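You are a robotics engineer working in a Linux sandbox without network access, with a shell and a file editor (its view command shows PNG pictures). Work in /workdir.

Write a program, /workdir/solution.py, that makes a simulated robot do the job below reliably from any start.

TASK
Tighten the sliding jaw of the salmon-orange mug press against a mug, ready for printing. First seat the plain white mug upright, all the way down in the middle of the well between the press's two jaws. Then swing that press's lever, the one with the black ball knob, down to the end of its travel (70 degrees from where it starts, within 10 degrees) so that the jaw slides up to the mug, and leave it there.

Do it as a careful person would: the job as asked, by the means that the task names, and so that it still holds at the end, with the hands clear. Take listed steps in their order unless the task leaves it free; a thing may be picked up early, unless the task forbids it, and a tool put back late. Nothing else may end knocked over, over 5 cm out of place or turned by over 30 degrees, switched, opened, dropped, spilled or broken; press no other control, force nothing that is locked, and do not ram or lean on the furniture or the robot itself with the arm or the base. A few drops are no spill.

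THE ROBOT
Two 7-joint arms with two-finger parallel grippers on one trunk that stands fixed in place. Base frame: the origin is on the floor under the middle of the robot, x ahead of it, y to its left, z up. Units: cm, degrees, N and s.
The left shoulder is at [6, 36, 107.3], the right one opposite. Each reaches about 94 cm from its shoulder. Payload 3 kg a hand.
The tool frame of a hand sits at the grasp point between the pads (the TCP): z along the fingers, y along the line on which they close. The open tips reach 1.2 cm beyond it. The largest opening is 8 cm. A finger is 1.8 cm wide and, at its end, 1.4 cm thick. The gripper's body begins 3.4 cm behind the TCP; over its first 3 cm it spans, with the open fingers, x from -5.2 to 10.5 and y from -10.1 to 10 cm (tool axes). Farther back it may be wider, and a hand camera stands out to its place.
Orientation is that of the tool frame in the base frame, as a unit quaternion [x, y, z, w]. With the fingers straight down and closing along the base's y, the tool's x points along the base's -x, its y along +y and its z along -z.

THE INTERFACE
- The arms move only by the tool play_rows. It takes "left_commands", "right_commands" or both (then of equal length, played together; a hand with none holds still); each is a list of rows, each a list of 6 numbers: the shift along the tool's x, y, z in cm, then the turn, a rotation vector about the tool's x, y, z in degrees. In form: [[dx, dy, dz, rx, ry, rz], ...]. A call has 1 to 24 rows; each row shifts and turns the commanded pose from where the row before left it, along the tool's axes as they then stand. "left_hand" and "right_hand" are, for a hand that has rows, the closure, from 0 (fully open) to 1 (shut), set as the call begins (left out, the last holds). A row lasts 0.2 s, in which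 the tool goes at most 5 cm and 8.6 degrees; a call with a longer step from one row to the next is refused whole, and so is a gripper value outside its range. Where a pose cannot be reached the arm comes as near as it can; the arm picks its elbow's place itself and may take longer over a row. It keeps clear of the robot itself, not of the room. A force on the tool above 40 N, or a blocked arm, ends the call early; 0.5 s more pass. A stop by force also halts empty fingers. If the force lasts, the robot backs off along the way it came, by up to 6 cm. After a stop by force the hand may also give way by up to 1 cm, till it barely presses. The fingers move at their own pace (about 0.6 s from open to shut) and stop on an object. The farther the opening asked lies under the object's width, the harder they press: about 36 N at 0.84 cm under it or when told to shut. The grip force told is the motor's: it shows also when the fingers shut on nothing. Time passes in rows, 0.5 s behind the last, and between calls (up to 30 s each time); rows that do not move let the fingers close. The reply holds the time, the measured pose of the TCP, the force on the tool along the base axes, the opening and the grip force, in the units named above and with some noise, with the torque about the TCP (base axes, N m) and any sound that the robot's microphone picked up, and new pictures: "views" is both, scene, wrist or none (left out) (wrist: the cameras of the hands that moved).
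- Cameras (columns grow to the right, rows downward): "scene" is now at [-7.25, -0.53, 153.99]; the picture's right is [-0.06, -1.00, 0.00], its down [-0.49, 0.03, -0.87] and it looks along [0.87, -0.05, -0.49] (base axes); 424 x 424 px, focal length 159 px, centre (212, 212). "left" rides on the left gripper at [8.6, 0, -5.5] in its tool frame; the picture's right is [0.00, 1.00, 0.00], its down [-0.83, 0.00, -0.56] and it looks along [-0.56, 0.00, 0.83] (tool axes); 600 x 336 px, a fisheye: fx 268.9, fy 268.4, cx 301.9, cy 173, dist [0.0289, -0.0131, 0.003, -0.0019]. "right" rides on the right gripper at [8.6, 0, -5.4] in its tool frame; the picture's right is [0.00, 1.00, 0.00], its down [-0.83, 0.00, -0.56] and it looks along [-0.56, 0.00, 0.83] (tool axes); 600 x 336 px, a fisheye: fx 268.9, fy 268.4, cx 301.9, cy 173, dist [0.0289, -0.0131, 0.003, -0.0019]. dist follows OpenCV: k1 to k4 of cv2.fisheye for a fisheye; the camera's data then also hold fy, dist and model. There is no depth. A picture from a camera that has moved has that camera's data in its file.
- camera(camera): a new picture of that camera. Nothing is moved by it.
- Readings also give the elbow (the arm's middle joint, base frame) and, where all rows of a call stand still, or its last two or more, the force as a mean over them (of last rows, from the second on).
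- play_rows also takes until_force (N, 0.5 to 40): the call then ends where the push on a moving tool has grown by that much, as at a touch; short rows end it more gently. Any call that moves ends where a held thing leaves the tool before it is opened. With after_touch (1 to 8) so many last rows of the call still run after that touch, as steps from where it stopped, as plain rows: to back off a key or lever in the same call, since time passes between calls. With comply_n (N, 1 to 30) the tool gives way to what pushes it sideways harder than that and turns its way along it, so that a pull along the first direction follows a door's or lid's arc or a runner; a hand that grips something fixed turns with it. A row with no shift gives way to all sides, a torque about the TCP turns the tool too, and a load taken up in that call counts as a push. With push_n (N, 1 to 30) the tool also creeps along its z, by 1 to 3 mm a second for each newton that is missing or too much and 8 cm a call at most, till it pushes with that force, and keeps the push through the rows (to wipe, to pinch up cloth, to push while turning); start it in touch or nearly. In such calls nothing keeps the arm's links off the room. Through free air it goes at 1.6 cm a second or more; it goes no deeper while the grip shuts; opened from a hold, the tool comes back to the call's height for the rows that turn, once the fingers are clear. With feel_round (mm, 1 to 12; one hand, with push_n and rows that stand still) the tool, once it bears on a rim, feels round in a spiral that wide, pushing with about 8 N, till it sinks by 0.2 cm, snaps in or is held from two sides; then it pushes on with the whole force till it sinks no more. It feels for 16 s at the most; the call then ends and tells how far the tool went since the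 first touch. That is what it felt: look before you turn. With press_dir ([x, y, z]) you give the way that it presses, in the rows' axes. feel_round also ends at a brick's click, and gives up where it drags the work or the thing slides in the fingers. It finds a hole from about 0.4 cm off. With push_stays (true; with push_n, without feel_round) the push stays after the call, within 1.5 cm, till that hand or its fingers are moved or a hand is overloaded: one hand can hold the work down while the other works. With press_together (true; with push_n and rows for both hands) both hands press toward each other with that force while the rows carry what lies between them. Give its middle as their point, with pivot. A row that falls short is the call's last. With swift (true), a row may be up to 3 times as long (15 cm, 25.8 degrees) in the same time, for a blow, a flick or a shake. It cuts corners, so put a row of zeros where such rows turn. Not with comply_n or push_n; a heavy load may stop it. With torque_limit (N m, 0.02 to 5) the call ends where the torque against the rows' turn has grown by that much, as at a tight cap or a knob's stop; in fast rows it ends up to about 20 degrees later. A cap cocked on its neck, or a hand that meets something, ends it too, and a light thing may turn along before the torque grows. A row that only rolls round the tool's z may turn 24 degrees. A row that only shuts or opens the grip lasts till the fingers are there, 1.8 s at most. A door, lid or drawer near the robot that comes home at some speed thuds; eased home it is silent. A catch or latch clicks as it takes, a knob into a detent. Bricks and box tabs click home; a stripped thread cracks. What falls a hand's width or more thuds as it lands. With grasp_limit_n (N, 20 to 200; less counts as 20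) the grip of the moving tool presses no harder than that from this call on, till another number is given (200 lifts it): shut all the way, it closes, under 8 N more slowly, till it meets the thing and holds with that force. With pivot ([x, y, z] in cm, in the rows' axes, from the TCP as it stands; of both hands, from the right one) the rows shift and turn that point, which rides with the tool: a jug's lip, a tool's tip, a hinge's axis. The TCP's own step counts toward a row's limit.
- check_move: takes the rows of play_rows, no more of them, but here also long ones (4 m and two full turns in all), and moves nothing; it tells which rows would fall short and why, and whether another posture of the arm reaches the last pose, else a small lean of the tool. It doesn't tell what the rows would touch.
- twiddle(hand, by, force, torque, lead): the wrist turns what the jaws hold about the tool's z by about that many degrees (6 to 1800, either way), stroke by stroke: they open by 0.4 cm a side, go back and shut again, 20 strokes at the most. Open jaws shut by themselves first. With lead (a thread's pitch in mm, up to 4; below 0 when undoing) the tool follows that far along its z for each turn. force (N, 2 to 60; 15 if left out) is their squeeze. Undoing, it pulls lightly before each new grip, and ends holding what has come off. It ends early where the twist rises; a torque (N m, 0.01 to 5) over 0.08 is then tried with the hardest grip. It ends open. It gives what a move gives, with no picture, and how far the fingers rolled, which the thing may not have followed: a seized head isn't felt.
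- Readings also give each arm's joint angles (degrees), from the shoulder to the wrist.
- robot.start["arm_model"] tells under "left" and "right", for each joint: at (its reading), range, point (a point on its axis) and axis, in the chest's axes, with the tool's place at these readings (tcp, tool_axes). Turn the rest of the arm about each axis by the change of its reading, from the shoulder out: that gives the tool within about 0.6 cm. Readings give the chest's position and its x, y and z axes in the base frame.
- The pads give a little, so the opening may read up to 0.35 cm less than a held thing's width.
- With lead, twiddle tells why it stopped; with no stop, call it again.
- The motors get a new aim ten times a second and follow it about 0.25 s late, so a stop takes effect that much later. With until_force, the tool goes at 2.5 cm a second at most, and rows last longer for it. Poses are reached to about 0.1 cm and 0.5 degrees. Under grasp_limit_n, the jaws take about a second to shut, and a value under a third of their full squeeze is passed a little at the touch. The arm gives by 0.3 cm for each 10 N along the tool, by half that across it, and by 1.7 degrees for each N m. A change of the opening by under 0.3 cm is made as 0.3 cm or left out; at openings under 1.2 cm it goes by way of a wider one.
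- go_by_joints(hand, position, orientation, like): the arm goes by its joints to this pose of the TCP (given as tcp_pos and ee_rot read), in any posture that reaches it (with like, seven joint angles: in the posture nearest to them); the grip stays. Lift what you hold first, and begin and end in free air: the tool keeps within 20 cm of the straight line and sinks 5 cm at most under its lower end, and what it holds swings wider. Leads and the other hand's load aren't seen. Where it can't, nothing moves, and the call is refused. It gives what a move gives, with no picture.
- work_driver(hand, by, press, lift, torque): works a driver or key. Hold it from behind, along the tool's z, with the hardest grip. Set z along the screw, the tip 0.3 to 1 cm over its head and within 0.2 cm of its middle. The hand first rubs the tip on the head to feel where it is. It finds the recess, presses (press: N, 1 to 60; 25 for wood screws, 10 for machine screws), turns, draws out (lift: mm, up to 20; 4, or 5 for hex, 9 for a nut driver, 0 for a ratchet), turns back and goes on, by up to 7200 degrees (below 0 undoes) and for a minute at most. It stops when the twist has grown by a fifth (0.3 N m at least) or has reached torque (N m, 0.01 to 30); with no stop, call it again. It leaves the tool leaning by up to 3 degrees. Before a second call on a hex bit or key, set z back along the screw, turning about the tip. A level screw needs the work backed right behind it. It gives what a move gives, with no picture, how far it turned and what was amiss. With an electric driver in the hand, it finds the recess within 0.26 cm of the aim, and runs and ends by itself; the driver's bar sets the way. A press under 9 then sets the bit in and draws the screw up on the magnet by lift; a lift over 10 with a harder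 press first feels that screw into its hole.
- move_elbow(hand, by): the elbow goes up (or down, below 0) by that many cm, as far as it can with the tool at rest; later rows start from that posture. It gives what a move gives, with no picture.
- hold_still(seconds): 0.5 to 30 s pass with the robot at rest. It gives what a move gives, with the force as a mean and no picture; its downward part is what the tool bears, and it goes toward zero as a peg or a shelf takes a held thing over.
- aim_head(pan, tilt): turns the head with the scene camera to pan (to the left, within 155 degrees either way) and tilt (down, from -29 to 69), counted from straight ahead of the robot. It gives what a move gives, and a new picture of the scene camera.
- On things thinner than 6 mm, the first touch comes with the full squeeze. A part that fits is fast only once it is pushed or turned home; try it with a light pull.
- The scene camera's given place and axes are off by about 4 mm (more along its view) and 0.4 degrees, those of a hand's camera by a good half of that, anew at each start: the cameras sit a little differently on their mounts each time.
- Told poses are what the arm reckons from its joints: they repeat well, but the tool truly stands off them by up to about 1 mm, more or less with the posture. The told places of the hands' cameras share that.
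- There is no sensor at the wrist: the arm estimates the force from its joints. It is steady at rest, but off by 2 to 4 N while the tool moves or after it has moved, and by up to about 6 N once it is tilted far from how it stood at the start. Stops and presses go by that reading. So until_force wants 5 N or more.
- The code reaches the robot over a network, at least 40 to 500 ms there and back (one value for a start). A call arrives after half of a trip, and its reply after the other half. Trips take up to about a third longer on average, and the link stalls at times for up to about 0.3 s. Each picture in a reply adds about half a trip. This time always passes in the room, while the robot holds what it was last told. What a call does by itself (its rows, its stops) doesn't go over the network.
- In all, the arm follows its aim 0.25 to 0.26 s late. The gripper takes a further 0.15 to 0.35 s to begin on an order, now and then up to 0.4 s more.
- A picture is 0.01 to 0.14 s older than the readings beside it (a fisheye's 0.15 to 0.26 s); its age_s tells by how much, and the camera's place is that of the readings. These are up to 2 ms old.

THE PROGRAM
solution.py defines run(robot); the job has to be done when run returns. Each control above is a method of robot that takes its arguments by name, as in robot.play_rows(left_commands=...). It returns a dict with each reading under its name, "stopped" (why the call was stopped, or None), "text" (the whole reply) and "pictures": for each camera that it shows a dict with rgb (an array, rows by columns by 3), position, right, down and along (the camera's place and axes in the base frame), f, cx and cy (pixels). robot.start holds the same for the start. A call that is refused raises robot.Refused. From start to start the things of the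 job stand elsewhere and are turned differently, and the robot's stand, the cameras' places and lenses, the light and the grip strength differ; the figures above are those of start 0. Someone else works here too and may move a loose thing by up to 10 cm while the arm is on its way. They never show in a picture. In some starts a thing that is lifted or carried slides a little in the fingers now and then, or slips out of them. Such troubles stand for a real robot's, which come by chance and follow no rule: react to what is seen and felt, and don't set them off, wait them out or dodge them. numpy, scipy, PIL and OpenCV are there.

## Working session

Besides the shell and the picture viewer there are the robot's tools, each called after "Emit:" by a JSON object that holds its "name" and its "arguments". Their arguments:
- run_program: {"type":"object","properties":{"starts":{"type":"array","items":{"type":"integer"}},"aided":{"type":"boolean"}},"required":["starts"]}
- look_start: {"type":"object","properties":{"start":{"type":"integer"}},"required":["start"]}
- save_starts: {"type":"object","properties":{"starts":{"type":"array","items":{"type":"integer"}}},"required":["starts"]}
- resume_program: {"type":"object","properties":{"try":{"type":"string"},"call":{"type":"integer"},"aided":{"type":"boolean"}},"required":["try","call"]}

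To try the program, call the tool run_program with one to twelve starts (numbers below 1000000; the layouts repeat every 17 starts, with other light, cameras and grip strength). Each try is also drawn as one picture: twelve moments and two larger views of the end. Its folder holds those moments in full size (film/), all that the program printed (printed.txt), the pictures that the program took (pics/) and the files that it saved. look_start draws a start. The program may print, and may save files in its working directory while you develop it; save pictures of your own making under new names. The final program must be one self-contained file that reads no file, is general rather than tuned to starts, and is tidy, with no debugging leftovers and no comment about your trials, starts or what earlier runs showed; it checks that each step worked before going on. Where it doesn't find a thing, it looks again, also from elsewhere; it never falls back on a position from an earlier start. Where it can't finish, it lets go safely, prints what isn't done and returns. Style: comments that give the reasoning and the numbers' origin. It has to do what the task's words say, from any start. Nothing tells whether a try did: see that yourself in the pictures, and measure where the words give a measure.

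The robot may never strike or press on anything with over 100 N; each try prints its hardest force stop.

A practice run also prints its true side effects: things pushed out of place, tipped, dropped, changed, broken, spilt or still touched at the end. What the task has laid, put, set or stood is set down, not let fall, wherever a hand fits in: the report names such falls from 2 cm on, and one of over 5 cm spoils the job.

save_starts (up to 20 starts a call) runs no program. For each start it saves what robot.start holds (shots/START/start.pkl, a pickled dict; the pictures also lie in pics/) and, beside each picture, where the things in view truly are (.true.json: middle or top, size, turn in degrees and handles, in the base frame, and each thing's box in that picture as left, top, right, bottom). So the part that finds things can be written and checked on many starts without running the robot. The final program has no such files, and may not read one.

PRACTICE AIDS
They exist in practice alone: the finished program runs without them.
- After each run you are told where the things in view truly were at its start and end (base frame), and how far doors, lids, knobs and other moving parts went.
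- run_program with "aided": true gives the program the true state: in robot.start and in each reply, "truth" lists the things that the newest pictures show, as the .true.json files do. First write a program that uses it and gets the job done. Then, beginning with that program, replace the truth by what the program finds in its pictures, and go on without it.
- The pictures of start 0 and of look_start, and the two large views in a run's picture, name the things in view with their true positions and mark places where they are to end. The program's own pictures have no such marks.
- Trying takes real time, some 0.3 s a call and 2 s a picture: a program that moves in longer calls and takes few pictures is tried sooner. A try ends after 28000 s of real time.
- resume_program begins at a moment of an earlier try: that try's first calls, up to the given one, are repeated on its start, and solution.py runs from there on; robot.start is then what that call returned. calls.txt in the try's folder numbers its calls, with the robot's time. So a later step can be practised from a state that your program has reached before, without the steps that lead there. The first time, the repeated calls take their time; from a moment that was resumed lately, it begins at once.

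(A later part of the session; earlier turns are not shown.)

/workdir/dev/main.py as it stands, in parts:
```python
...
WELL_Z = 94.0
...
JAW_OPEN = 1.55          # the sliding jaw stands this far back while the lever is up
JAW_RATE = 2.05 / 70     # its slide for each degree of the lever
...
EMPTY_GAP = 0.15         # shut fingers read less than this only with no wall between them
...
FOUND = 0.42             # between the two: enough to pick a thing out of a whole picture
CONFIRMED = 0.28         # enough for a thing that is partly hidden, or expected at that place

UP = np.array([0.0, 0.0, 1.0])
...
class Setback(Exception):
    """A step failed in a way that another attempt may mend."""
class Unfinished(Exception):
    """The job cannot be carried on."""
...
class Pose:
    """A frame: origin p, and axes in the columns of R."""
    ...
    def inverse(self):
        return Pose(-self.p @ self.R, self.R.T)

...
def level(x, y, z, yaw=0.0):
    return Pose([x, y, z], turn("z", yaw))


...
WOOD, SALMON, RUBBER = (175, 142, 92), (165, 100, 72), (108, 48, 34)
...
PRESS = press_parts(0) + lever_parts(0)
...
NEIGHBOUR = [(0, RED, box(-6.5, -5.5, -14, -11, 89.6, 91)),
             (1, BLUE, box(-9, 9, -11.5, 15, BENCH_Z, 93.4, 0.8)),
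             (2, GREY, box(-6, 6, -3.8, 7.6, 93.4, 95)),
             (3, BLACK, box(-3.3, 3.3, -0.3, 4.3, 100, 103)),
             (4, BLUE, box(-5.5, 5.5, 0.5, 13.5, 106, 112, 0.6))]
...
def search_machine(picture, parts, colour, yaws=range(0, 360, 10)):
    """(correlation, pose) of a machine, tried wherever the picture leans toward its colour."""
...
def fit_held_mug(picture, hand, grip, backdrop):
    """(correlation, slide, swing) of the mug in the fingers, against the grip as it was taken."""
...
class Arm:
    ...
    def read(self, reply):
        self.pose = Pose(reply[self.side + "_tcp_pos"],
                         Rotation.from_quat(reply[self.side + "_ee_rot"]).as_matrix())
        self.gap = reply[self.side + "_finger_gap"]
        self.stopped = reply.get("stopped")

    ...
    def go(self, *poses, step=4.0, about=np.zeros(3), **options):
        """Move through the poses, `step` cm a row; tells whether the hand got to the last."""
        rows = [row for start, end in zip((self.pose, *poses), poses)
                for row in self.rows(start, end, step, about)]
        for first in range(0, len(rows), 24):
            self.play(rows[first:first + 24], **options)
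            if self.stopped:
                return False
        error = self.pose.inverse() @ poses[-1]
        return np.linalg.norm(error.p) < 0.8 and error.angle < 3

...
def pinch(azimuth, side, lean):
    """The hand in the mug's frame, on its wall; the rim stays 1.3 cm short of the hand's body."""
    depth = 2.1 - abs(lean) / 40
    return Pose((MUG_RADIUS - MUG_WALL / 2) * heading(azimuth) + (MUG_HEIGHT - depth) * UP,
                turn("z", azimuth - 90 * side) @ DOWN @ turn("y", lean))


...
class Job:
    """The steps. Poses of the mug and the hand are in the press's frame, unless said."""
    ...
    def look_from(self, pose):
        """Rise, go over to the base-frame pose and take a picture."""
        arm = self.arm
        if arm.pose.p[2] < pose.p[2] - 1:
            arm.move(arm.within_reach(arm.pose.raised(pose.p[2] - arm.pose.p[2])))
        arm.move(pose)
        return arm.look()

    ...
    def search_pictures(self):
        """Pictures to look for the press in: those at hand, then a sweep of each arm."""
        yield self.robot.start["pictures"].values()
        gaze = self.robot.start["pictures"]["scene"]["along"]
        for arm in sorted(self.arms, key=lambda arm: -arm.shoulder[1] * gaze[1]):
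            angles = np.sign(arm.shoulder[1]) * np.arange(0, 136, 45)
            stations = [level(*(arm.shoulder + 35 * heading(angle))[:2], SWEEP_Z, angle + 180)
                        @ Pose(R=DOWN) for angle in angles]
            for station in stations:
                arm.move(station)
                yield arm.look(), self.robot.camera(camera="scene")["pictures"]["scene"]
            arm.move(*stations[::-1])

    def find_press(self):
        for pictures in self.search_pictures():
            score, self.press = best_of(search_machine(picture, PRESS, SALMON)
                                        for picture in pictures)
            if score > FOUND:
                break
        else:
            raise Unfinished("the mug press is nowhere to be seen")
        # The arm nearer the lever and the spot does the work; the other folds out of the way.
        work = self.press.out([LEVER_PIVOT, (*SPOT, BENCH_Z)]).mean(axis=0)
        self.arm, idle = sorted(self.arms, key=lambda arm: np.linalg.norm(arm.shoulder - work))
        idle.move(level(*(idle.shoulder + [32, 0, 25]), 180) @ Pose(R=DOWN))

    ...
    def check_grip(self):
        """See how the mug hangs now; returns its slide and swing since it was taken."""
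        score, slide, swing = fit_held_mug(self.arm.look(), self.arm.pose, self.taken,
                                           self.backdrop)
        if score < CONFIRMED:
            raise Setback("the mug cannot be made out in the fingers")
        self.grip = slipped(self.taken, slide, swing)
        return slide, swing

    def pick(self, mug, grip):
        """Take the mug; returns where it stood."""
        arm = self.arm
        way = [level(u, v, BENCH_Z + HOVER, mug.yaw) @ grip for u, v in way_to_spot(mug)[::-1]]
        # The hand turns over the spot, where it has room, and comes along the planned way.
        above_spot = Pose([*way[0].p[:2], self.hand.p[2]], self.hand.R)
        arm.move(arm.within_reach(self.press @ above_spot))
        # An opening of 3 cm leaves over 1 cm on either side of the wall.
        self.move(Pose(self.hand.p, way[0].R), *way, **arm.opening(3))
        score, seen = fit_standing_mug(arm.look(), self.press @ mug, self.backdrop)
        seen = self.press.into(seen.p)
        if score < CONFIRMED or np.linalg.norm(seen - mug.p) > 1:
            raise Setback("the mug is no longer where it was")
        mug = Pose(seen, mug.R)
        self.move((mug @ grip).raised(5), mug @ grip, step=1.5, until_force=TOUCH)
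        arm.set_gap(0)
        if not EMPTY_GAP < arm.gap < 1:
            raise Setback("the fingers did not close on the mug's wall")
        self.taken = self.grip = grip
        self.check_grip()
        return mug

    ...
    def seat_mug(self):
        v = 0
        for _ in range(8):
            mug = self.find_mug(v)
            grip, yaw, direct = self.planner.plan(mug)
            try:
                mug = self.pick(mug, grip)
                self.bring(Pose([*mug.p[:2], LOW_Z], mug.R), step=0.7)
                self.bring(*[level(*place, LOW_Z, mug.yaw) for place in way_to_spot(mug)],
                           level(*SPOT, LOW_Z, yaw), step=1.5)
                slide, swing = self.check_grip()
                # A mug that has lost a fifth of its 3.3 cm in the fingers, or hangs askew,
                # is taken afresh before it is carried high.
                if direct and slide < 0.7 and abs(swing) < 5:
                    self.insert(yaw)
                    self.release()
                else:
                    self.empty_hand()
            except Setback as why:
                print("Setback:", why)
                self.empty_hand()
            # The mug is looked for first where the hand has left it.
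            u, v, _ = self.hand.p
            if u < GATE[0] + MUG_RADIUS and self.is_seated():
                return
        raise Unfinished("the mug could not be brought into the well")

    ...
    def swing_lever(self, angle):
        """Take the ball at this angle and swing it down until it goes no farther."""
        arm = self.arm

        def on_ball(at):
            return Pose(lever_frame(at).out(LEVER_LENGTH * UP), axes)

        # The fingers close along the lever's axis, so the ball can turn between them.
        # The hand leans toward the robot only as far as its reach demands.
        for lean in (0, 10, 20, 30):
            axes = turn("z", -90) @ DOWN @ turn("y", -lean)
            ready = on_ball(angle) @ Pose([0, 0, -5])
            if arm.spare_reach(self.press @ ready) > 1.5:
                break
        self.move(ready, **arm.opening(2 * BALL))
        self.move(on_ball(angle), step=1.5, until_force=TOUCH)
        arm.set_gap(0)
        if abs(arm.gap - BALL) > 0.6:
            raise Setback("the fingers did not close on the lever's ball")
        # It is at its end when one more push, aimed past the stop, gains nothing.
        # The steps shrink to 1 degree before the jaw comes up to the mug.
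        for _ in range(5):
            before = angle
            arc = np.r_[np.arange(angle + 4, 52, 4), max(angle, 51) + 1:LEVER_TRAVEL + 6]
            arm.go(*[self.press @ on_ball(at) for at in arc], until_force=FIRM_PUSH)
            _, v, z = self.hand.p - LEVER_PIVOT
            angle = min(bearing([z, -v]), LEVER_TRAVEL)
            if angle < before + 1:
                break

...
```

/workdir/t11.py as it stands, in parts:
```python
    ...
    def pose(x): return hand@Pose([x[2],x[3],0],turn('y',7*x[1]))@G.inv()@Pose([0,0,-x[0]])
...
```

View /workdir/pics/held_cmp.png

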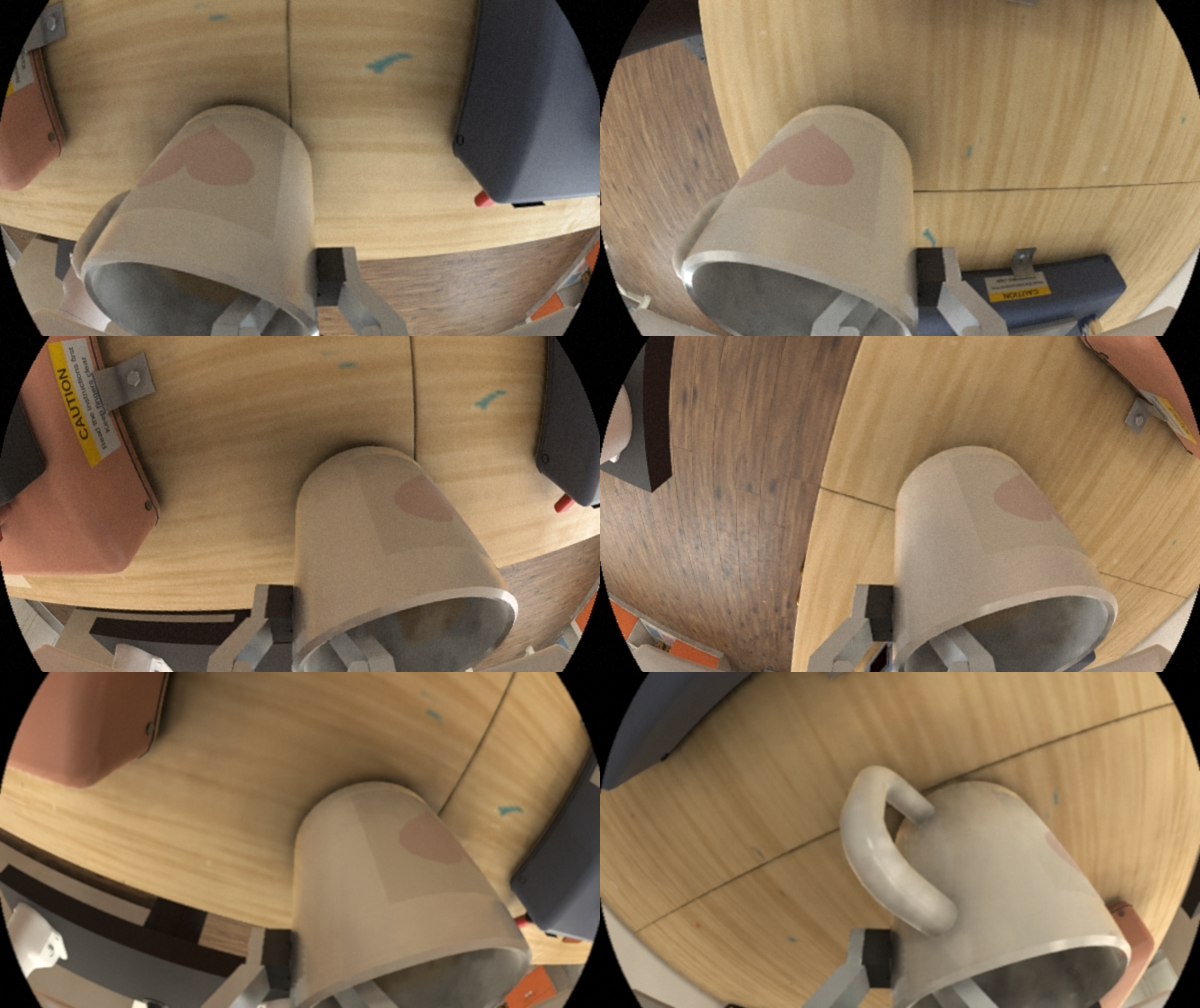

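```bash
cd /workdir && cat > t19.py <<'EOF'
import pickle,glob
from dev.main import *
o=[]
for f in sorted(glob.glob('runs/017_*/log.pkl')):
    for s in pickle.load(open(f,'rb')):
        if 'fit_held_mug' not in s['calls']: continue
        hand=Pose(s['p'],s['R']); P=level(*s['press'][0][:2],0,s['press'][1]); B=[(P,PRESS),(P@level(46,2,0),NEIGHBOUR)]
        lean=min((0,12,-12,24,-24),key=lambda l:abs(pinch(0,1,l).R[2,0]-hand.R[2,0]))
        sc=sorted(fit_held_mug(s['pic'],hand,pinch(0,side,lean),B)[0] for side in (1,-1))
        o.append((hand.p[2],*sc))
o=np.array(o)
for n,m in (('bench',o[:,0]<96.8),('low',(o[:,0]>96.8)&(o[:,0]<102)),('high',o[:,0]>102)):
    print(n,m.sum(),'true',np.sort(o[m,2])[:5].round(2),'false',np.sort(o[m,1])[-5:].round(2))
EOF
python t19.py
```

```text
bench 20 true [0.34 0.36 0.37 0.41 0.44] false [0.07 0.08 0.08 0.09 0.12]
low 20 true [0.44 0.51 0.51 0.52 0.54] false [0.08 0.09 0.09 0.11 0.14]
high 12 true [0.58 0.59 0.61 0.61 0.61] false [0.08 0.09 0.1  0.11 0.25]
```

```bash
cd /workdir && python - <<'EOF'
s=open('dev/main.py').read()
def rep(a,b):
    global s
    assert s.count(a)==1,(s.count(a),a)
    s=s.replace(a,b)
rep('''CONFIRMED = 0.28         # enough for a thing that is partly hidden, or expected at that place
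''','''CONFIRMED = 0.3          # enough for a thing that is partly hidden, or expected at that place
HELD = 0.22              # the mug's side mirrors the wood; with no mug there, this fit gives 0.1
''')
rep('''        if score < CONFIRMED:
            raise Setback("the mug cannot be made out in the fingers")''','''        if score < HELD:
            raise Setback("the mug cannot be made out in the fingers")''')
rep('''        v = 0
        for _ in range(8):
''','''        """Bring the mug into the well, taking it again after each turn, slide or setback."""
        v = 0
        for _ in range(10):
''')
rep('''        # The steps shrink to 1 degree before the jaw comes up to the mug.
''','''        # The jaw may meet the mug from 53 degrees on (JAW_OPEN / JAW_RATE), so the steps shrink.
''')
rep('''        for arm in sorted(self.arms, key=lambda arm: -arm.shoulder[1] * gaze[1]):
''','''        # The arm on the side that the head looks to goes first. Its hand circles the shoulder
        # closely, from straight ahead outward, in steps that the fisheye's pictures overlap.
        for arm in sorted(self.arms, key=lambda arm: -arm.shoulder[1] * gaze[1]):
''')
rep('''    def find_press(self):
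''','''    def find_press(self):
        """Find the press roughly, and choose the arm for it."""
''')
rep('''        arm = self.arm
        pairs = [[''','''        arm = self.arm
        # Over the middle of its body, as square to it as the last joint allows.
        pairs = [[''')
rep('''        error = self.pose.inverse() @ poses[-1]
''','''        # Under the loads of this job the arm gives by less than half of these limits.
        error = self.pose.inverse() @ poses[-1]
''')
rep('''        if not EMPTY_GAP < arm.gap < 1:
''','''        if not EMPTY_GAP < arm.gap < 1:    # the handle or the whole mug would read more
''')
rep('''        if score < CONFIRMED or np.linalg.norm(seen - mug.p) > 1:
''','''        # Two fits of the same mug agree within 0.4 cm; over 1 cm apart, it has been moved.
        if score < CONFIRMED or np.linalg.norm(seen - mug.p) > 1:
''')
open('dev/main.py','w').write(s)
EOF
awk 'length>100{print FILENAME": "FNR": "length}' dev/main.py; cp dev/main.py solution.py; sed -n '1,70p;/^class Job/,$p' solution.py
```

```text
"""Seat the white mug in the salmon mug press, then clamp it with the press's lever.

Things are found by painting a model of them into a picture and moving it until
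the two agree. The mug is pinched by its wall, from above: it is wider than the
jaws open, and a finger on its outside fits in the gap between the press's jaws.

Units are cm, degrees and N. The press's frame has its origin on the floor below
the well, u (its x) toward the lever and v (its y) away from the front, where
the switches are.
"""
import itertools

import cv2
import numpy as np
from scipy.optimize import minimize
from scipy.spatial.transform import Rotation

# Sizes of the equipment, measured from pictures.
BENCH_Z = 88.0
WELL_Z = 94.0
JAW_TOP = 102.4
JAW_OPEN = 1.55          # the sliding jaw stands this far back while the lever is up
JAW_RATE = 2.05 / 70     # its slide for each degree of the lever
LEVER_PIVOT = (11.0, 0.0, 96.5)
LEVER_LENGTH = 12.5      # pivot to the middle of the ball
BALL = 3.2               # the ball's diameter
MUG_RADIUS = 4.1
MUG_WALL = 0.4
MUG_HEIGHT = 9.5

# The task's 70 degrees, within 10. The jaw meets the mug before the lever's own stop.
LEVER_TRAVEL = 70
LEVER_LEAST = 60

# Places of the mug's foot, in the press's frame.
SPOT = (25.0, -10.0)     # mug and hand (14 cm round) can turn here, clear of the lever
LANE = (21.0, 29.0)      # between these u the handle (8 cm) passes the press either way round
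GATE = (8.0, -11.0)      # from here the well is entered without passing the lever
WELL = (JAW_OPEN / 2, 0.0)
LOW_Z = BENCH_Z + 2.5    # carrying heights: both leave room for a slide in the fingers
HIGH_Z = JAW_TOP + 2.5
HOVER = 10.0             # from this far above its grip the hand sees the whole mug
LOOK_Z = 120.0           # hand's height for a survey, 10 cm over the lever's ball
SWEEP_Z = 138.0          # hand's height over unknown ground: no machine is taller

# The force reading drifts by up to 4 N in a move, so every limit lies above that.
LIGHT_TOUCH = 6          # for setting the mug down, in slow rows
TOUCH = 10               # for meeting something on the way
FIRM_PUSH = 15           # on the lever's ball
EMPTY_GAP = 0.15         # shut fingers read less than this only with no wall between them

# A painted model correlates with its thing by about 0.6, and with clutter by under 0.3.
FOUND = 0.42             # between the two: enough to pick a thing out of a whole picture
CONFIRMED = 0.3          # enough for a thing that is partly hidden, or expected at that place
HELD = 0.22              # the mug's side mirrors the wood; with no mug there, this fit gives 0.1

UP = np.array([0.0, 0.0, 1.0])
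DOWN = np.diag([1.0, -1.0, -1.0])    # tool axes with the fingers straight down


class Setback(Exception):
    """A step failed in a way that another attempt may mend."""


class Unfinished(Exception):
    """The job cannot be carried on."""


# ---------------------------------------------------------------- geometry

class Job:
    """The steps. Poses of the mug and the hand are in the press's frame, unless said."""

    def __init__(self, robot):
        self.robot = robot
        self.arms = [Arm(robot, "left"), Arm(robot, "right")]
        self.arm = self.press = self.planner = None
        self.backdrop = []
        # The hand in the mug's frame: as the mug was taken, and as it hangs now (None if free).
        self.taken = self.grip = None

    @property
    def hand(self):
        return self.press.inverse() @ self.arm.pose

    @property
    def held_mug(self):
        return self.hand @ self.grip.inverse()

    def move(self, *poses, **options):
        self.arm.move(*[self.press @ pose for pose in poses], **options)

    def overhead(self, u, v, yaw=-90):
        """Base-frame pose for looking down at a place; at yaw -90 the camera is to the front."""
        return self.arm.within_reach(self.press @ level(u, v, LOOK_Z, yaw) @ Pose(R=DOWN))

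    def look_from(self, pose):
        """Rise, go over to the base-frame pose and take a picture."""
        arm = self.arm
        if arm.pose.p[2] < pose.p[2] - 1:
            arm.move(arm.within_reach(arm.pose.raised(pose.p[2] - arm.pose.p[2])))
        arm.move(pose)
        return arm.look()

    # -- finding things

    def search_pictures(self):
        """Pictures to look for the press in: those at hand, then a sweep of each arm."""
        yield self.robot.start["pictures"].values()
        gaze = self.robot.start["pictures"]["scene"]["along"]
        # The arm on the side that the head looks to goes first. Its hand circles the shoulder
        # closely, from straight ahead outward, in steps that the fisheye's pictures overlap.
        for arm in sorted(self.arms, key=lambda arm: -arm.shoulder[1] * gaze[1]):
            angles = np.sign(arm.shoulder[1]) * np.arange(0, 136, 45)
            stations = [level(*(arm.shoulder + 35 * heading(angle))[:2], SWEEP_Z, angle + 180)
                        @ Pose(R=DOWN) for angle in angles]
            for station in stations:
                arm.move(station)
                yield arm.look(), self.robot.camera(camera="scene")["pictures"]["scene"]
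            arm.move(*stations[::-1])

    def find_press(self):
        """Find the press roughly, and choose the arm for it."""
        for pictures in self.search_pictures():
            score, self.press = best_of(search_machine(picture, PRESS, SALMON)
                                        for picture in pictures)
            if score > FOUND:
                break
        else:
            raise Unfinished("the mug press is nowhere to be seen")
        # The arm nearer the lever and the spot does the work; the other folds out of the way.
        work = self.press.out([LEVER_PIVOT, (*SPOT, BENCH_Z)]).mean(axis=0)
        self.arm, idle = sorted(self.arms, key=lambda arm: np.linalg.norm(arm.shoulder - work))
        idle.move(level(*(idle.shoulder + [32, 0, 25]), 180) @ Pose(R=DOWN))

    def measure_press(self):
        """Fit the press from two opposite sides, which shows and cancels the camera's error."""
        arm = self.arm
        # Over the middle of its body, as square to it as the last joint allows.
        pairs = [[self.overhead(1, 0, yaw), self.overhead(1, 0, yaw + 180)]
                 for yaw in sorted(range(-180, 0, 10), key=lambda yaw: abs(yaw + 90))]
        pair = next(pair for pair in pairs
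                    if all(abs(arm.twist(pose)) < arm.twist_range - 10 for pose in pair))
        for _ in range(3):
            scores, fits, axes = [], [], []
            for pose in pair[::-1]:
                picture = self.look_from(pose)
                _, guess = search_machine(picture, PRESS, SALMON)
                score, press = fit_machine(picture, guess, PRESS)
                scores.append(score)
                fits.append(press)
                axes.append(arm.pose.R)
            middle = (fits[0].p + fits[1].p) / 2 * [1, 1, 0]
            error = np.mean([(middle - press.p) @ R for press, R in zip(fits, axes)], axis=0)
            # The mount is off by some 0.3 cm; five times that means a false fit.
            if min(scores) > FOUND and np.linalg.norm(error) < 1.5:
                self.press = level(*middle, bearing(fits[0].R[:, 0] + fits[1].R[:, 0]))
                arm.camera_error = arm.camera_error + error
                return
            pair = [pose.raised(-2) for pose in pair]
        raise Unfinished("the press could not be measured")

    def survey(self):
        """Look for the neighbouring press, and plan round it."""
        self.backdrop = [(self.press, PRESS)]
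        obstacles = [(Pose(), PRESS_COLUMNS)]
        yaws = self.press.yaw + np.arange(-30, 31, 10)    # both face the bench's front
        for v in (-4, 4):
            picture = self.look_from(self.overhead(LANE[0], v))
            _, guess = search_machine(picture, NEIGHBOUR, BLUE, yaws)
            score, neighbour = fit_machine(picture, guess, NEIGHBOUR)
            if score > CONFIRMED:
                neighbour = neighbour.raised(-neighbour.p[2])
                self.backdrop.append((neighbour, NEIGHBOUR))
                obstacles.append((self.press.inverse() @ neighbour, NEIGHBOUR_COLUMNS))
                break
        self.planner = Planner(self.arm, self.press, obstacles)

    def mug_from(self, u, v):
        """The mug as seen from over this place, or None."""
        # From a little to the front, the fingers do not hide the place.
        score, mug = search_mug(self.look_from(self.overhead(u, v - 4)), self.backdrop)
        return self.press.inverse() @ mug if score > FOUND else None

    def find_mug(self, v):
        """Look along the lane, first at this v, and then over the press and beyond it."""
        for u, v in [(LANE[0], v), (LANE[0], -10), (LANE[0], 10), (0, 0), (-15, 0)]:
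            mug = self.mug_from(u, v)
            if mug is not None and abs(mug.p[1] - v) > 5:
                # Off the middle of the picture the handle may be cut off or hidden.
                mug = self.mug_from(u, mug.p[1])
            if mug is not None:
                return mug
        raise Unfinished("no mug is to be seen standing upright on the bench")

    # -- handling the mug

    def carry(self, *poses, **options):
        """Move the held mug through the poses; tells whether it got to the last."""
        arrived = self.arm.go(*[self.press @ pose @ self.grip for pose in poses],
                              about=self.grip.inverse().p, **options)
        if self.arm.gap < EMPTY_GAP:
            self.grip = None
            raise Setback("the mug slipped out of the fingers")
        return arrived

    def bring(self, *poses, **options):
        """As carry, for a move that has to arrive."""
        if not self.carry(*poses, **options):
            raise Setback(self.arm.stopped or "the mug fell short of its aim")

    def check_grip(self):
        """See how the mug hangs now; returns its slide and swing since it was taken."""
        score, slide, swing = fit_held_mug(self.arm.look(), self.arm.pose, self.taken,
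                                           self.backdrop)
        if score < HELD:
            raise Setback("the mug cannot be made out in the fingers")
        self.grip = slipped(self.taken, slide, swing)
        return slide, swing

    def pick(self, mug, grip):
        """Take the mug; returns where it stood."""
        arm = self.arm
        way = [level(u, v, BENCH_Z + HOVER, mug.yaw) @ grip for u, v in way_to_spot(mug)[::-1]]
        # The hand turns over the spot, where it has room, and comes along the planned way.
        above_spot = Pose([*way[0].p[:2], self.hand.p[2]], self.hand.R)
        arm.move(arm.within_reach(self.press @ above_spot))
        # An opening of 3 cm leaves over 1 cm on either side of the wall.
        self.move(Pose(self.hand.p, way[0].R), *way, **arm.opening(3))
        score, seen = fit_standing_mug(arm.look(), self.press @ mug, self.backdrop)
        seen = self.press.into(seen.p)
        # Two fits of the same mug agree within 0.4 cm; over 1 cm apart, it has been moved.
        if score < CONFIRMED or np.linalg.norm(seen - mug.p) > 1:
            raise Setback("the mug is no longer where it was")
        mug = Pose(seen, mug.R)
        self.move((mug @ grip).raised(5), mug @ grip, step=1.5, until_force=TOUCH)
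        arm.set_gap(0)
        if not EMPTY_GAP < arm.gap < 1:    # the handle or the whole mug would read more
            raise Setback("the fingers did not close on the mug's wall")
        self.taken = self.grip = grip
        self.check_grip()
        return mug

    def lower(self, u, v, floor):
        """Lower the mug until it is felt to stand; tells whether that is on the floor."""
        yaw = self.held_mug.yaw
        if self.held_mug.p[2] > floor + 3:
            self.carry(level(*self.held_mug.p[:2], floor + 2.5, yaw), step=1, until_force=TOUCH)
        # The hand's give and the error of the seen slide stay well within 1.2 cm.
        for _ in range(2):    # a first stop may be the force reading's drift
            self.carry(level(u, v, self.held_mug.p[2], yaw), level(u, v, floor - 1.2, yaw),
                       step=0.25, until_force=LIGHT_TOUCH)
            if self.held_mug.p[2] > floor + 1.2:
                self.check_grip()    # it may stand already, having slid on the way
            if self.held_mug.p[2] < floor + 1.2:
                return True
        return False

    def release(self):
        """Open the fingers and draw them out, straight up until their tips are over the rim."""
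        arm = self.arm
        # Opened by no more than this, the outer finger stays clear of the press's jaws.
        arm.set_gap(arm.gap + 1.5)
        self.grip = None
        rise = np.clip(LOOK_Z - arm.pose.p[2], 0, 8)
        arm.move(arm.pose.raised(rise / 2), arm.within_reach(arm.pose.raised(rise)), step=2)

    def insert(self, yaw):
        """From the turning spot to the floor of the well."""
        self.bring(level(*SPOT, HIGH_Z, yaw), level(*GATE, HIGH_Z, yaw), step=2)
        for _ in range(2):
            self.bring(level(*WELL, HIGH_Z, yaw), step=2, until_force=TOUCH)
            self.check_grip()
            hand = level(*WELL, WELL_Z, yaw) @ self.grip
            if not np.isfinite(self.planner.crowding(hand.out(BODY))):
                raise Setback("the mug hangs too far askew for the well")
            # It is set upright over the jaws, and goes down between them.
            self.bring(level(*WELL, HIGH_Z - 1, yaw), step=1, until_force=TOUCH)
            # It ends halfway between the middle of the open jaws and that of the well.
            if self.lower(WELL[0] / 2, 0, WELL_Z):
                return
        raise Setback("the mug does not go down between the jaws")

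    def put_down(self):
        """Stand the held mug on the bench: where it is if that is low, else on the spot."""
        mug = self.held_mug
        if mug.p[2] > LOW_Z + 1:
            way = [GATE, SPOT] if mug.p[0] < GATE[0] else [SPOT]
            height = HIGH_Z + 2    # clears the jaws even if the mug hangs by the finger tips
            self.carry(level(*mug.p[:2], height, mug.yaw), step=1)
            self.bring(*[level(*place, height, mug.yaw) for place in way], step=2,
                       until_force=TOUCH)
        if not self.lower(*self.held_mug.p[:2], BENCH_Z):
            raise Setback("the mug does not come down on the bench")

    def empty_hand(self):
        """Leave the mug standing, if it is still held, and free the fingers."""
        try:
            if self.grip is not None:
                self.put_down()
        except Setback as why:
            print("Setback:", why)
            if self.grip is not None:
                # So that it does not fall, the mug is left on whatever lies below it.
                drop = self.arm.pose.p[2] - BENCH_Z - MUG_HEIGHT / 2
                self.arm.go(self.arm.pose.raised(-drop), step=0.5, until_force=LIGHT_TOUCH)
        self.release()

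    def is_seated(self, lever=0):
        """Whether the mug is seen in the well, from one of two places."""
        for u, v in ((0, -3), (-2, 0)):
            gain, mug = fit_seated_mug(self.look_from(self.overhead(u, v)), self.press, lever)
            # With its rim at this height between the jaws, the mug stands upright on the floor.
            if gain > 0 and np.hypot(*(mug.p[:2] - WELL)) < 1.5 and abs(mug.p[2] - WELL_Z) < 1:
                return True
        return False

    def seat_mug(self):
        """Bring the mug into the well, taking it again after each turn, slide or setback."""
        v = 0
        for _ in range(10):
            mug = self.find_mug(v)
            grip, yaw, direct = self.planner.plan(mug)
            try:
                mug = self.pick(mug, grip)
                self.bring(Pose([*mug.p[:2], LOW_Z], mug.R), step=0.7)
                self.bring(*[level(*place, LOW_Z, mug.yaw) for place in way_to_spot(mug)],
                           level(*SPOT, LOW_Z, yaw), step=1.5)
                slide, swing = self.check_grip()
                # A mug that has lost a fifth of its 3.3 cm in the fingers, or hangs askew,
                # is taken afresh before it is carried high.
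                if direct and slide < 0.7 and abs(swing) < 5:
                    self.insert(yaw)
                    self.release()
                else:
                    self.empty_hand()
            except Setback as why:
                print("Setback:", why)
                self.empty_hand()
            # The mug is looked for first where the hand has left it.
            u, v, _ = self.hand.p
            if u < GATE[0] + MUG_RADIUS and self.is_seated():
                return
        raise Unfinished("the mug could not be brought into the well")

    # -- the lever

    def lever_angle(self):
        """The lever's angle, as seen from one of two places in front of it."""
        for u, v in ((LEVER_PIVOT[0], -12), (LEVER_PIVOT[0] + 5, -8)):
            score, angle = fit_lever(self.look_from(self.overhead(u, v)), self.press)
            if score > CONFIRMED:
                return angle
        raise Unfinished("the lever cannot be made out")

    def swing_lever(self, angle):
        """Take the ball at this angle and swing it down until it goes no farther."""
        arm = self.arm

        def on_ball(at):
            return Pose(lever_frame(at).out(LEVER_LENGTH * UP), axes)

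        # The fingers close along the lever's axis, so the ball can turn between them.
        # The hand leans toward the robot only as far as its reach demands.
        for lean in (0, 10, 20, 30):
            axes = turn("z", -90) @ DOWN @ turn("y", -lean)
            ready = on_ball(angle) @ Pose([0, 0, -5])
            if arm.spare_reach(self.press @ ready) > 1.5:
                break
        self.move(ready, **arm.opening(2 * BALL))
        self.move(on_ball(angle), step=1.5, until_force=TOUCH)
        arm.set_gap(0)
        if abs(arm.gap - BALL) > 0.6:
            raise Setback("the fingers did not close on the lever's ball")
        # It is at its end when one more push, aimed past the stop, gains nothing.
        # The jaw may meet the mug from 53 degrees on (JAW_OPEN / JAW_RATE), so the steps shrink.
        for _ in range(5):
            before = angle
            arc = np.r_[np.arange(angle + 4, 52, 4), max(angle, 51) + 1:LEVER_TRAVEL + 6]
            arm.go(*[self.press @ on_ball(at) for at in arc], until_force=FIRM_PUSH)
            _, v, z = self.hand.p - LEVER_PIVOT
            angle = min(bearing([z, -v]), LEVER_TRAVEL)
            if angle < before + 1:
                break

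    def clamp(self):
        """Swing the lever down and let go of it; returns the angle at which it stays."""
        angle = 0
        for _ in range(3):
            try:
                self.swing_lever(angle)
            except Setback as why:
                print("Setback:", why)
            self.release()
            angle = self.lever_angle()
            # The picture tells the angle to about 1 degree.
            if angle > LEVER_LEAST - 1:
                return angle
        raise Unfinished(f"the lever stops at {angle:.0f} degrees")


def run(robot):
    job = Job(robot)
    failures = (Setback, Unfinished, robot.Refused)
    undone = "the mug is not seated and the lever is not swung"
    try:
        job.find_press()
        job.measure_press()
        job.survey()
        job.seat_mug()
        undone = "the mug is seated, but the jaw is not tight"
        angle = job.clamp()
        undone = "the lever is down, but the mug is not seen seated in the well"
        if not job.is_seated(angle):
            raise Unfinished("two pictures do not show it there")
        print(f"Done: the mug is seated and clamped, the lever down by {angle:.0f} degrees.")
    except failures as why:
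        print(f"Not done: {undone} ({why}).")
        try:
            if job.planner is not None:    # before that, the hands have held nothing
                job.empty_hand()
        except failures as why:
            print(f"The hand could not be drawn clear ({why}).")
```

```bash
cd /workdir && python - <<'EOF'
s=open('dev/main.py').read()
def rep(a,b):
    global s
    assert s.count(a)==1,(s.count(a),a)
    s=s.replace(a,b)
rep("    # the handle or the whole mug would read more","    # the curved wall holds the flat pads about 0.5 apart")
rep("Open the fingers and draw them out, straight up until their tips are over the rim.","Open the fingers and draw them out, straight up until they are free.")
open('dev/main.py','w').write(s)
EOF
cat > dev/faults2.py <<'EOF'

_sp=Job.search_pictures
def _all(self):
    got=[]
    for p in _sp(self):
        p=list(p); got+=p
        print('sweep',[round(search_machine(q,PRESS,SALMON)[0],2) for q in p],end='')
    print(); yield got
Job.search_pictures=_all
_G={'s':0,'l':0}
_s2=fit_seated_mug; _l2=fit_lever
def fit_seated_mug(*a):
    r=_s2(*a); _G['s']+=1
    return (-1,r[1]) if _G['s']%2 else r
def fit_lever(*a):
    r=_l2(*a); _G['l']+=1
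    return (0,r[1]) if _G['l']%2 else r
_low=Job.lower
def _gl(self,u,v,floor):
    if floor==WELL_Z and self.arm.side=='left': raise Unfinished('injected')
    return _low(self,u,v,floor)
Job.lower=_gl
EOF
awk 'length>100{print FILENAME": "FNR": "length}' dev/main.py; cat dev/main.py dev/hook.py dev/faults2.py > solution.py
```

```text
(no output)
```

Emit:
{"name": "run_program", "arguments": {"starts": [1,8,11,13], "aided": true}}

```text
start 1: the program ran to its end; ended at 287 s after 133 calls; force stops 0; side effects: none; picture: runs/018_start1/film.png
truly, at the start (base frame, cm): blank mug middle [70.7, -29.5, 92.7], turned -133.0 degrees; mug press well top [68.0, -1.0, 94.0], turned -90.0 degrees; mug press clamp lever middle [68.0, -12.0, 106.2], turned to 0.0 degrees (shut 0.0, open 70.0); foil press lever middle [78.7, -47.0, 128.9], turned to -0.0 degrees (shut 0.0, open 80.0); foil press ram middle [73.0, -47.0, 102.9], slid to -0.0 (shut -0.1, open 5.1); mug press power switch middle [58.0, 7.0, 90.5], turned to -25.0 degrees (shut -25.0, open 25.0); mug press jaw middle [68.0, -7.7, 98.3], slid to 0.0 (shut -0.1, open 2.3); foil press power switch middle [57.5, -41.0, 90.3], turned to -25.0 degrees (shut -25.0, open 25.0); foil press table middle [71.9, -47.0, 94.2], slid to 0.0 (shut 0.0, open 10.0); mug press start button middle [59.1, -10.0, 91.0], slid to -0.0 (shut 0.0, open 0.4)
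truly, at the end (base frame, cm): blank mug middle [69.9, -0.9, 98.8], turned -2.0 degrees; mug press well top [68.0, -1.0, 94.0], turned -90.0 degrees; mug press clamp lever middle [59.5, -12.0, 101.2], turned to 61.1 degrees (shut 0.0, open 70.0); mug press jaw middle [68.0, -5.9, 98.3], slid to 1.79 (shut -0.1, open 2.3); mug press power switch middle [58.0, 7.0, 90.5], turned to -25.0 degrees (shut -25.0, open 25.0); mug press start button middle [59.1, -10.0, 91.0], slid to -0.0 (shut 0.0, open 0.4); bandana middle [65.0, 29.0, 88.0], its own corners [[52.0, 42.0, 88.0], [52.0, 16.0, 88.0], [78.0, 16.0, 88.0], [78.0, 42.0, 88.0]], 100% lying open; paint bottle middle [98.8, 2.0, 150.0], turned -107.0 degrees; mug press cord middle [98.7, -6.6, 90.2]; paint bottle middle [98.6, -9.1, 150.0], turned -96.0 degrees
truly, parts that move: mug press clamp lever turns from 0 (shut) to 70 (open) degrees: 0 at the start, 0 to 61.4 on the way, 61.1 at the end; foil press lever turns from 0 (shut) to 80 (open) degrees: -0 at the start, -0 to -0 on the way, -0 at the end; foil press ram slides from -1 (shut) to 51 (open) mm: -0 at the start, -0 to -0 on the way, -0 at the end; mug press power switch turns from -25 (shut) to 25 (open) degrees: -25 at the start, -25 to -25 on the way, -25 at the end; mug press jaw slides from -1 (shut) to 23 (open) mm: 0 at the start, 0 to 18 on the way, 17.9 at the end; foil press power switch turns from -25 (shut) to 25 (open) degrees: -25 at the start, -25 to -25 on the way, -25 at the end; foil press table slides from 0 (shut) to 100 (open) mm: 0 at the start, 0 to 0 on the way, 0 at the end; mug press start button slides from 0 (shut) to 4 (open) mm: -0 at the start, -0 to -0 on the way, -0 at the end
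sweep [0.67, 0.58, 0.58]sweep [0.6, 0.66]sweep [0.24, 0.67]sweep [0.25, 0.67]sweep [0.27, 0.67]sweep [0.61, 0.67]sweep [0.35, 0.67]sweep [0.32, 0.67]sweep [0.23, 0.67]
  press [68.04 -1.04] -89.9 cam [ 0.05 -0.11 -0.08] right
  12 search_mug c0.71 27.17 4.06 h-43 |true 27.12 3.86 z88.0 h-43 t0
  hover c0.62 27.26 4.01 h-43
  14 held_mug c0.59 s-0.10 w-1.0 gap0.46 |true 27.16 4.18 z88.0 h-40 t0
  15 held_mug c0.73 s0.45 w-0.3 gap0.41 |true 25.19 -10.23 z89.8 h97 t1
  16 held_mug c0.66 s0.30 w-0.9 gap0.41 |true 0.82 -0.07 z105.0 h97 t0
  17 held_mug c0.20 s2.25 w-10.8 gap0.41 |true 0.42 -0.07 z93.9 h97 t1
Setback: the mug cannot be made out in the fingers
  18 held_mug c0.11 s1.00 w-9.7 gap0.48 |true 24.89 -12.33 z86.1 h97 t23
Setback: the mug cannot be made out in the fingers
  19 search_mug c0.73 24.84 -14.15 h97 |true 24.78 -14.33 z88.0 h97 t0
  hover c0.74 24.90 -14.20 h97
  21 held_mug c0.66 s0.02 w-0.6 gap0.60 |true 24.92 -14.24 z88.0 h95 t0
  22 held_mug c0.65 s0.07 w-0.6 gap0.60 |true 25.01 -10.15 z90.3 h85 t1
  23 held_mug c0.63 s0.56 w-1.2 gap0.55 |true 0.86 -0.09 z104.2 h89 t1
  24 seated_mug c0.22 [ 0.28  0.01 93.9 ] h89 |true 0.16 -0.19 z94.0 h89 t0
  25 seated_mug c0.22 [ 0.24  0.   93.94] h89 |true 0.16 -0.19 z94.0 h89 t0
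  26 lever c0.58 61.0
  27 lever c0.70 60.9
  28 seated_mug c0.30 [-0.18  0.1  94.01] h87 |true -0.20 0.02 z94.0 h87 t0
  29 seated_mug c0.30 [-0.16  0.11 94.  ] h87 |true -0.20 0.02 z94.0 h87 t0
Done: the mug is seated and clamped, the lever down by 61 degrees.

start 8: the program ran to its end; ended at 219 s after 97 calls; force stops 0; side effects: none; picture: runs/018_start8/film.png
truly, at the start (base frame, cm): blank mug middle [19.4, -71.7, 92.7], turned 103.0 degrees; mug press well top [43.8, -52.3, 94.0], turned -135.0 degrees; mug press clamp lever middle [36.0, -60.1, 106.2], turned to 0.0 degrees (shut 0.0, open 70.0); mug press jaw middle [39.1, -57.1, 98.3], slid to 0.0 (shut -0.1, open 2.3); mug press start button middle [31.2, -52.4, 91.0], slid to -0.0 (shut 0.0, open 0.4); mug press power switch middle [42.4, -39.6, 90.5], turned to -25.0 degrees (shut -25.0, open 25.0)
truly, at the end (base frame, cm): blank mug middle [42.8, -50.8, 98.8], turned 129.0 degrees; mug press well top [43.8, -52.3, 94.0], turned -135.0 degrees; mug press clamp lever middle [30.1, -54.1, 101.1], turned to 61.3 degrees (shut 0.0, open 70.0); mug press jaw middle [40.4, -55.8, 98.3], slid to 1.8 (shut -0.1, open 2.3); mug press power switch middle [42.4, -39.6, 90.5], turned to -25.0 degrees (shut -25.0, open 25.0); mug press start button middle [31.2, -52.4, 91.0], slid to -0.0 (shut 0.0, open 0.4); bandana middle [62.9, -29.0, 88.0], its own corners [[62.9, -10.6, 88.0], [44.5, -29.0, 88.0], [62.9, -47.4, 88.0], [81.3, -29.0, 88.0]], 100% lying open; paint bottle middle [67.8, -72.0, 150.0], turned -152.0 degrees; mug press cord middle [61.6, -78.0, 90.2]; paint bottle middle [59.7, -79.7, 150.0], turned -141.0 degrees; paint bottle middle [76.2, -64.3,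 150.0], turned -138.0 degrees
truly, parts that move: mug press clamp lever turns from 0 (shut) to 70 (open) degrees: 0 at the start, 0 to 61.6 on the way, 61.3 at the end; mug press jaw slides from -1 (shut) to 23 (open) mm: 0 at the start, 0 to 18 on the way, 18 at the end; mug press start button slides from 0 (shut) to 4 (open) mm: -0 at the start, -0 to -0 on the way, -0 at the end; mug press power switch turns from -25 (shut) to 25 (open) degrees: -25 at the start, -25 to -25 on the way, -25 at the end; foil press lever turns from 0 (shut) to 80 (open) degrees: -0 at the start, -0 to -0 on the way, -0 at the end; foil press ram slides from -1 (shut) to 51 (open) mm: -0 at the start, -0 to -0 on the way, -0 at the end; foil press power switch turns from -25 (shut) to 25 (open) degrees: -25 at the start, -25 to -25 on the way, -25 at the end; foil press table slides from 0 (shut) to 100 (open) mm: 0 at the start, 0 to 0 on the way, 0 at the end
sweep [0.62, 0.5, 0.6]sweep [0.56, 0.6]sweep [0.58, 0.6]sweep [0.29, 0.59]sweep [0.21, 0.32]sweep [0.25, 0.61]sweep [0.28, 0.6]sweep [0.28, 0.6]sweep [0.28, 0.6]
  press [ 43.84 -52.33] -135.4 cam [-0.05  0.3   0.13] right
  12 search_mug c0.67 32.03 -1.81 h-121 |true 31.97 -1.78 z88.0 h-121 t0
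  hover c0.62 32.02 -1.97 h-121
  14 held_mug c0.43 s-0.02 w-0.4 gap0.49 |true 31.87 -1.83 z88.0 h-120 t0
  15 held_mug c0.49 s0.46 w-0.5 gap0.40 |true 24.91 -9.85 z90.1 h-98 t0
  16 held_mug c0.62 s1.02 w0.0 gap0.40 |true 0.76 0.16 z104.2 h-97 t1
  17 seated_mug c0.25 [ 0.42  0.23 93.94] h-98 |true 0.33 0.15 z94.0 h-97 t0
  18 seated_mug c0.24 [ 0.42  0.25 93.85] h-98 |true 0.33 0.15 z94.0 h-97 t0
  19 lever c0.53 60.7
  20 lever c0.65 60.9
  21 seated_mug c0.31 [-0.1   0.04 94.02] h-96 |true -0.15 0.02 z94.0 h-95 t0
  22 seated_mug c0.33 [-0.08  0.06 93.92] h-95 |true -0.15 0.02 z94.0 h-95 t0
Done: the mug is seated and clamped, the lever down by 61 degrees.

start 11: the program ran to its end; ended at 276 s after 128 calls; force stops 0; side effects: none; picture: runs/018_start11/film.png
truly, at the start (base frame, cm): blank mug middle [69.0, 31.5, 92.7], turned 39.0 degrees; mug press well top [55.9, 47.4, 94.0], turned -45.0 degrees; mug press clamp lever middle [63.6, 39.6, 106.2], turned to 0.0 degrees (shut 0.0, open 70.0)
truly, at the end (base frame, cm): blank mug middle [68.0, 23.6, 92.7], turned 32.0 degrees; mug press well top [55.9, 47.4, 94.0], turned -45.0 degrees; mug press clamp lever middle [63.6, 39.6, 106.2], turned to 0.0 degrees (shut 0.0, open 70.0); foil press power switch middle [76.7, 11.6, 90.3], turned to -25.0 degrees (shut -25.0, open 25.0); mug press start button middle [55.9, 34.7, 91.0], slid to -0.0 (shut 0.0, open 0.4); mug press jaw middle [60.6, 42.7, 98.3], slid to 0.0 (shut -0.1, open 2.3); foil press ram middle [91.9, 18.4, 102.9], slid to -0.0 (shut -0.1, open 5.1); foil press table middle [91.1, 17.6, 94.2], slid to 0.0 (shut 0.0, open 10.0); mug press power switch middle [43.1, 45.9, 90.5], turned to -25.0 degrees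 (shut -25.0, open 25.0); foil press lever middle [96.0, 22.4, 128.9], turned to -0.0 degrees (shut 0.0, open 80.0); leather tag middle [93.3, -5.7, 88.2], turned -42.0 degrees; leather tag middle [99.3, 0.4, 88.2], turned -49.0 degrees
truly, parts that move: mug press clamp lever turns from 0 (shut) to 70 (open) degrees: 0 at the start, 0 to 0 on the way, 0 at the end; mug press jaw slides from -1 (shut) to 23 (open) mm: 0 at the start, 0 to 0 on the way, 0 at the end; mug press power switch turns from -25 (shut) to 25 (open) degrees: -25 at the start, -25 to -25 on the way, -25 at the end; mug press start button slides from 0 (shut) to 4 (open) mm: -0 at the start, -0 to -0 on the way, -0 at the end; foil press lever turns from 0 (shut) to 80 (open) degrees: -0 at the start, -0 to -0 on the way, -0 at the end; foil press ram slides from -1 (shut) to 51 (open) mm: -0 at the start, -0 to -0 on the way, -0 at the end; foil press power switch turns from -25 (shut) to 25 (open) degrees: -25 at the start, -25 to -25 on the way, -25 at the end; foil press table slides from 0 (shut) to 100 (open) mm: 0 at the start, 0 to 0 on the way, 0 at the end
sweep [0.6, 0.55, 0.47]sweep [0.49, 0.6]sweep [0.46, 0.59]sweep [0.27, 0.6]sweep [0.27, 0.58]sweep [0.54, 0.6]sweep [0.22, 0.59]sweep [0.28, 0.58]sweep [0.26, 0.6]
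  press [55.89 47.61] -45.1 cam [-0.5   0.21  0.6 ] left
  12 search_mug c0.66 20.37 -3.72 h84 |true 20.48 -3.91 z88.0 h84 t0
  hover c0.65 20.55 -3.73 h83
  14 held_mug c0.47 s-0.06 w-0.1 gap0.52 |true 20.55 -3.90 z88.0 h82 t0
  15 held_mug c0.57 s1.19 w-0.7 gap0.48 |true 25.12 -10.20 z89.1 h85 t1
  16 search_mug c0.72 25.09 -10.04 h84 |true 25.12 -10.20 z88.0 h85 t0
  hover c0.64 25.25 -10.09 h85
  18 held_mug c0.39 s-0.01 w0.1 gap0.60 |true 25.27 -10.26 z88.0 h83 t0
  19 held_mug c0.43 s1.15 w0.8 gap0.58 |true 25.04 -10.20 z89.6 h87 t0
  20 search_mug c0.71 25.03 -9.95 h86 |true 25.04 -10.20 z88.0 h87 t0
  hover c0.64 25.15 -10.01 h87
  22 held_mug c0.36 s-0.01 w0.2 gap0.60 |true 25.19 -10.13 z88.0 h85 t0
  23 held_mug c0.30 s2.49 w-0.3 gap0.58 |true 24.96 -9.78 z87.9 h89 t4
  24 search_mug c0.71 24.93 -9.69 h88 |true 24.96 -9.92 z88.0 h89 t0
  hover c0.65 25.08 -9.72 h89
  26 held_mug c0.41 s-0.01 w0.5 gap0.60 |true 25.14 -9.85 z88.0 h88 t0
  27 held_mug c0.41 s-0.05 w0.4 gap0.60 |true 25.00 -10.13 z90.5 h88 t1
  28 held_mug c0.58 s0.21 w0.3 gap0.50 |true 0.86 -0.12 z104.3 h81 t1
Not done: the mug is not seated and the lever is not swung (injected).

start 13: the program ran to its end; ended at 236 s after 90 calls; force stops 0; side effects: none; picture: runs/018_start13/film.png
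truly, at the start (base frame, cm): blank mug middle [18.8, 69.1, 92.7], turned -78.0 degrees; mug press well top [1.0, 73.0, 94.0], turned 0.0 degrees; mug press clamp lever middle [12.0, 73.0, 106.2], turned to 0.0 degrees (shut 0.0, open 70.0); foil press lever middle [47.0, 83.7, 128.9], turned to -0.0 degrees (shut 0.0, open 80.0); foil press power switch middle [41.0, 62.5, 90.3], turned to -25.0 degrees (shut -25.0, open 25.0); foil press ram middle [47.0, 78.0, 102.9], slid to -0.0 (shut -0.1, open 5.1)
truly, at the end (base frame, cm): blank mug middle [26.0, 61.4, 92.7], turned -92.0 degrees; mug press well top [1.0, 73.0, 94.0], turned 0.0 degrees; mug press clamp lever middle [12.0, 73.0, 106.2], turned to 0.0 degrees (shut 0.0, open 70.0); mug press jaw middle [7.7, 73.0, 98.3], slid to 0.0 (shut -0.1, open 2.3); foil press ram middle [47.0, 78.0, 102.9], slid to -0.0 (shut -0.1, open 5.1); foil press table middle [47.0, 76.8, 94.2], slid to 0.0 (shut 0.0, open 10.0); foil press lever middle [47.0, 83.7, 128.9], turned to -0.0 degrees (shut 0.0, open 80.0); mug press power switch middle [-7.0, 63.0, 90.5], turned to -25.0 degrees (shut -25.0, open 25.0); leather tag middle [65.0, 70.5, 88.2], turned -4.0 degrees; leather tag middle [65.0, 62.0, 88.2], turned 3.0 degrees; leather tag middle [65.0, 79.0, 88.2], turned 2.0 degrees; mug press cord middle [6.7, 103.7, 90.2]
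truly, parts that move: mug press clamp lever turns from 0 (shut) to 70 (open) degrees: 0 at the start, 0 to 0 on the way, 0 at the end; foil press lever turns from 0 (shut) to 80 (open) degrees: -0 at the start, -0 to -0 on the way, -0 at the end; foil press power switch turns from -25 (shut) to 25 (open) degrees: -25 at the start, -25 to -25 on the way, -25 at the end; foil press ram slides from -1 (shut) to 51 (open) mm: -0 at the start, -0 to -0 on the way, -0 at the end; mug press jaw slides from -1 (shut) to 23 (open) mm: 0 at the start, 0 to 0 on the way, 0 at the end; mug press start button slides from 0 (shut) to 4 (open) mm: -0 at the start, -0 to -0 on the way, -0 at the end; mug press power switch turns from -25 (shut) to 25 (open) degrees: -25 at the start, -25 to -25 on the way, -25 at the end; foil press table slides from 0 (shut) to 100 (open) mm: 0 at the start, 0 to 0 on the way, 0 at the end
sweep [0.27, 0.26, 0.27]sweep [0.2, 0.26]sweep [0.49, 0.26]sweep [0.57, 0.27]sweep [0.49, 0.26]sweep [0.22, 0.26]sweep [0.29, 0.25]sweep [0.29, 0.26]sweep [0.22, 0.26]
  press [ 1.   73.11] -0.1 cam [-0.05  0.14 -0.32] left
  12 search_mug c0.67 17.46 -1.92 h-77 |true 17.42 -2.16 z88.0 h-77 t0
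  hover c0.71 17.37 -2.02 h-77
  14 held_mug c0.57 s0.08 w-0.7 gap0.54 |true 17.45 -1.96 z88.0 h-78 t0
  15 held_mug c0.62 s1.25 w-3.2 gap0.54 |true 24.80 -9.93 z89.1 h-79 t2
  16 search_mug c0.73 24.80 -9.61 h-80 |true 24.80 -9.83 z88.0 h-79 t0
  hover c0.64 24.92 -9.74 h-79
  18 held_mug c0.42 s0.02 w-0.2 gap0.51 |true 24.93 -9.55 z88.0 h-77 t0
  19 held_mug c0.46 s0.05 w-0.0 gap0.51 |true 25.15 -9.91 z90.6 h-87 t0
  20 held_mug c0.70 s0.74 w-0.1 gap0.38 |true 0.76 0.14 z104.2 h-91 t1
Not done: the mug is not seated and the lever is not swung (injected).
```

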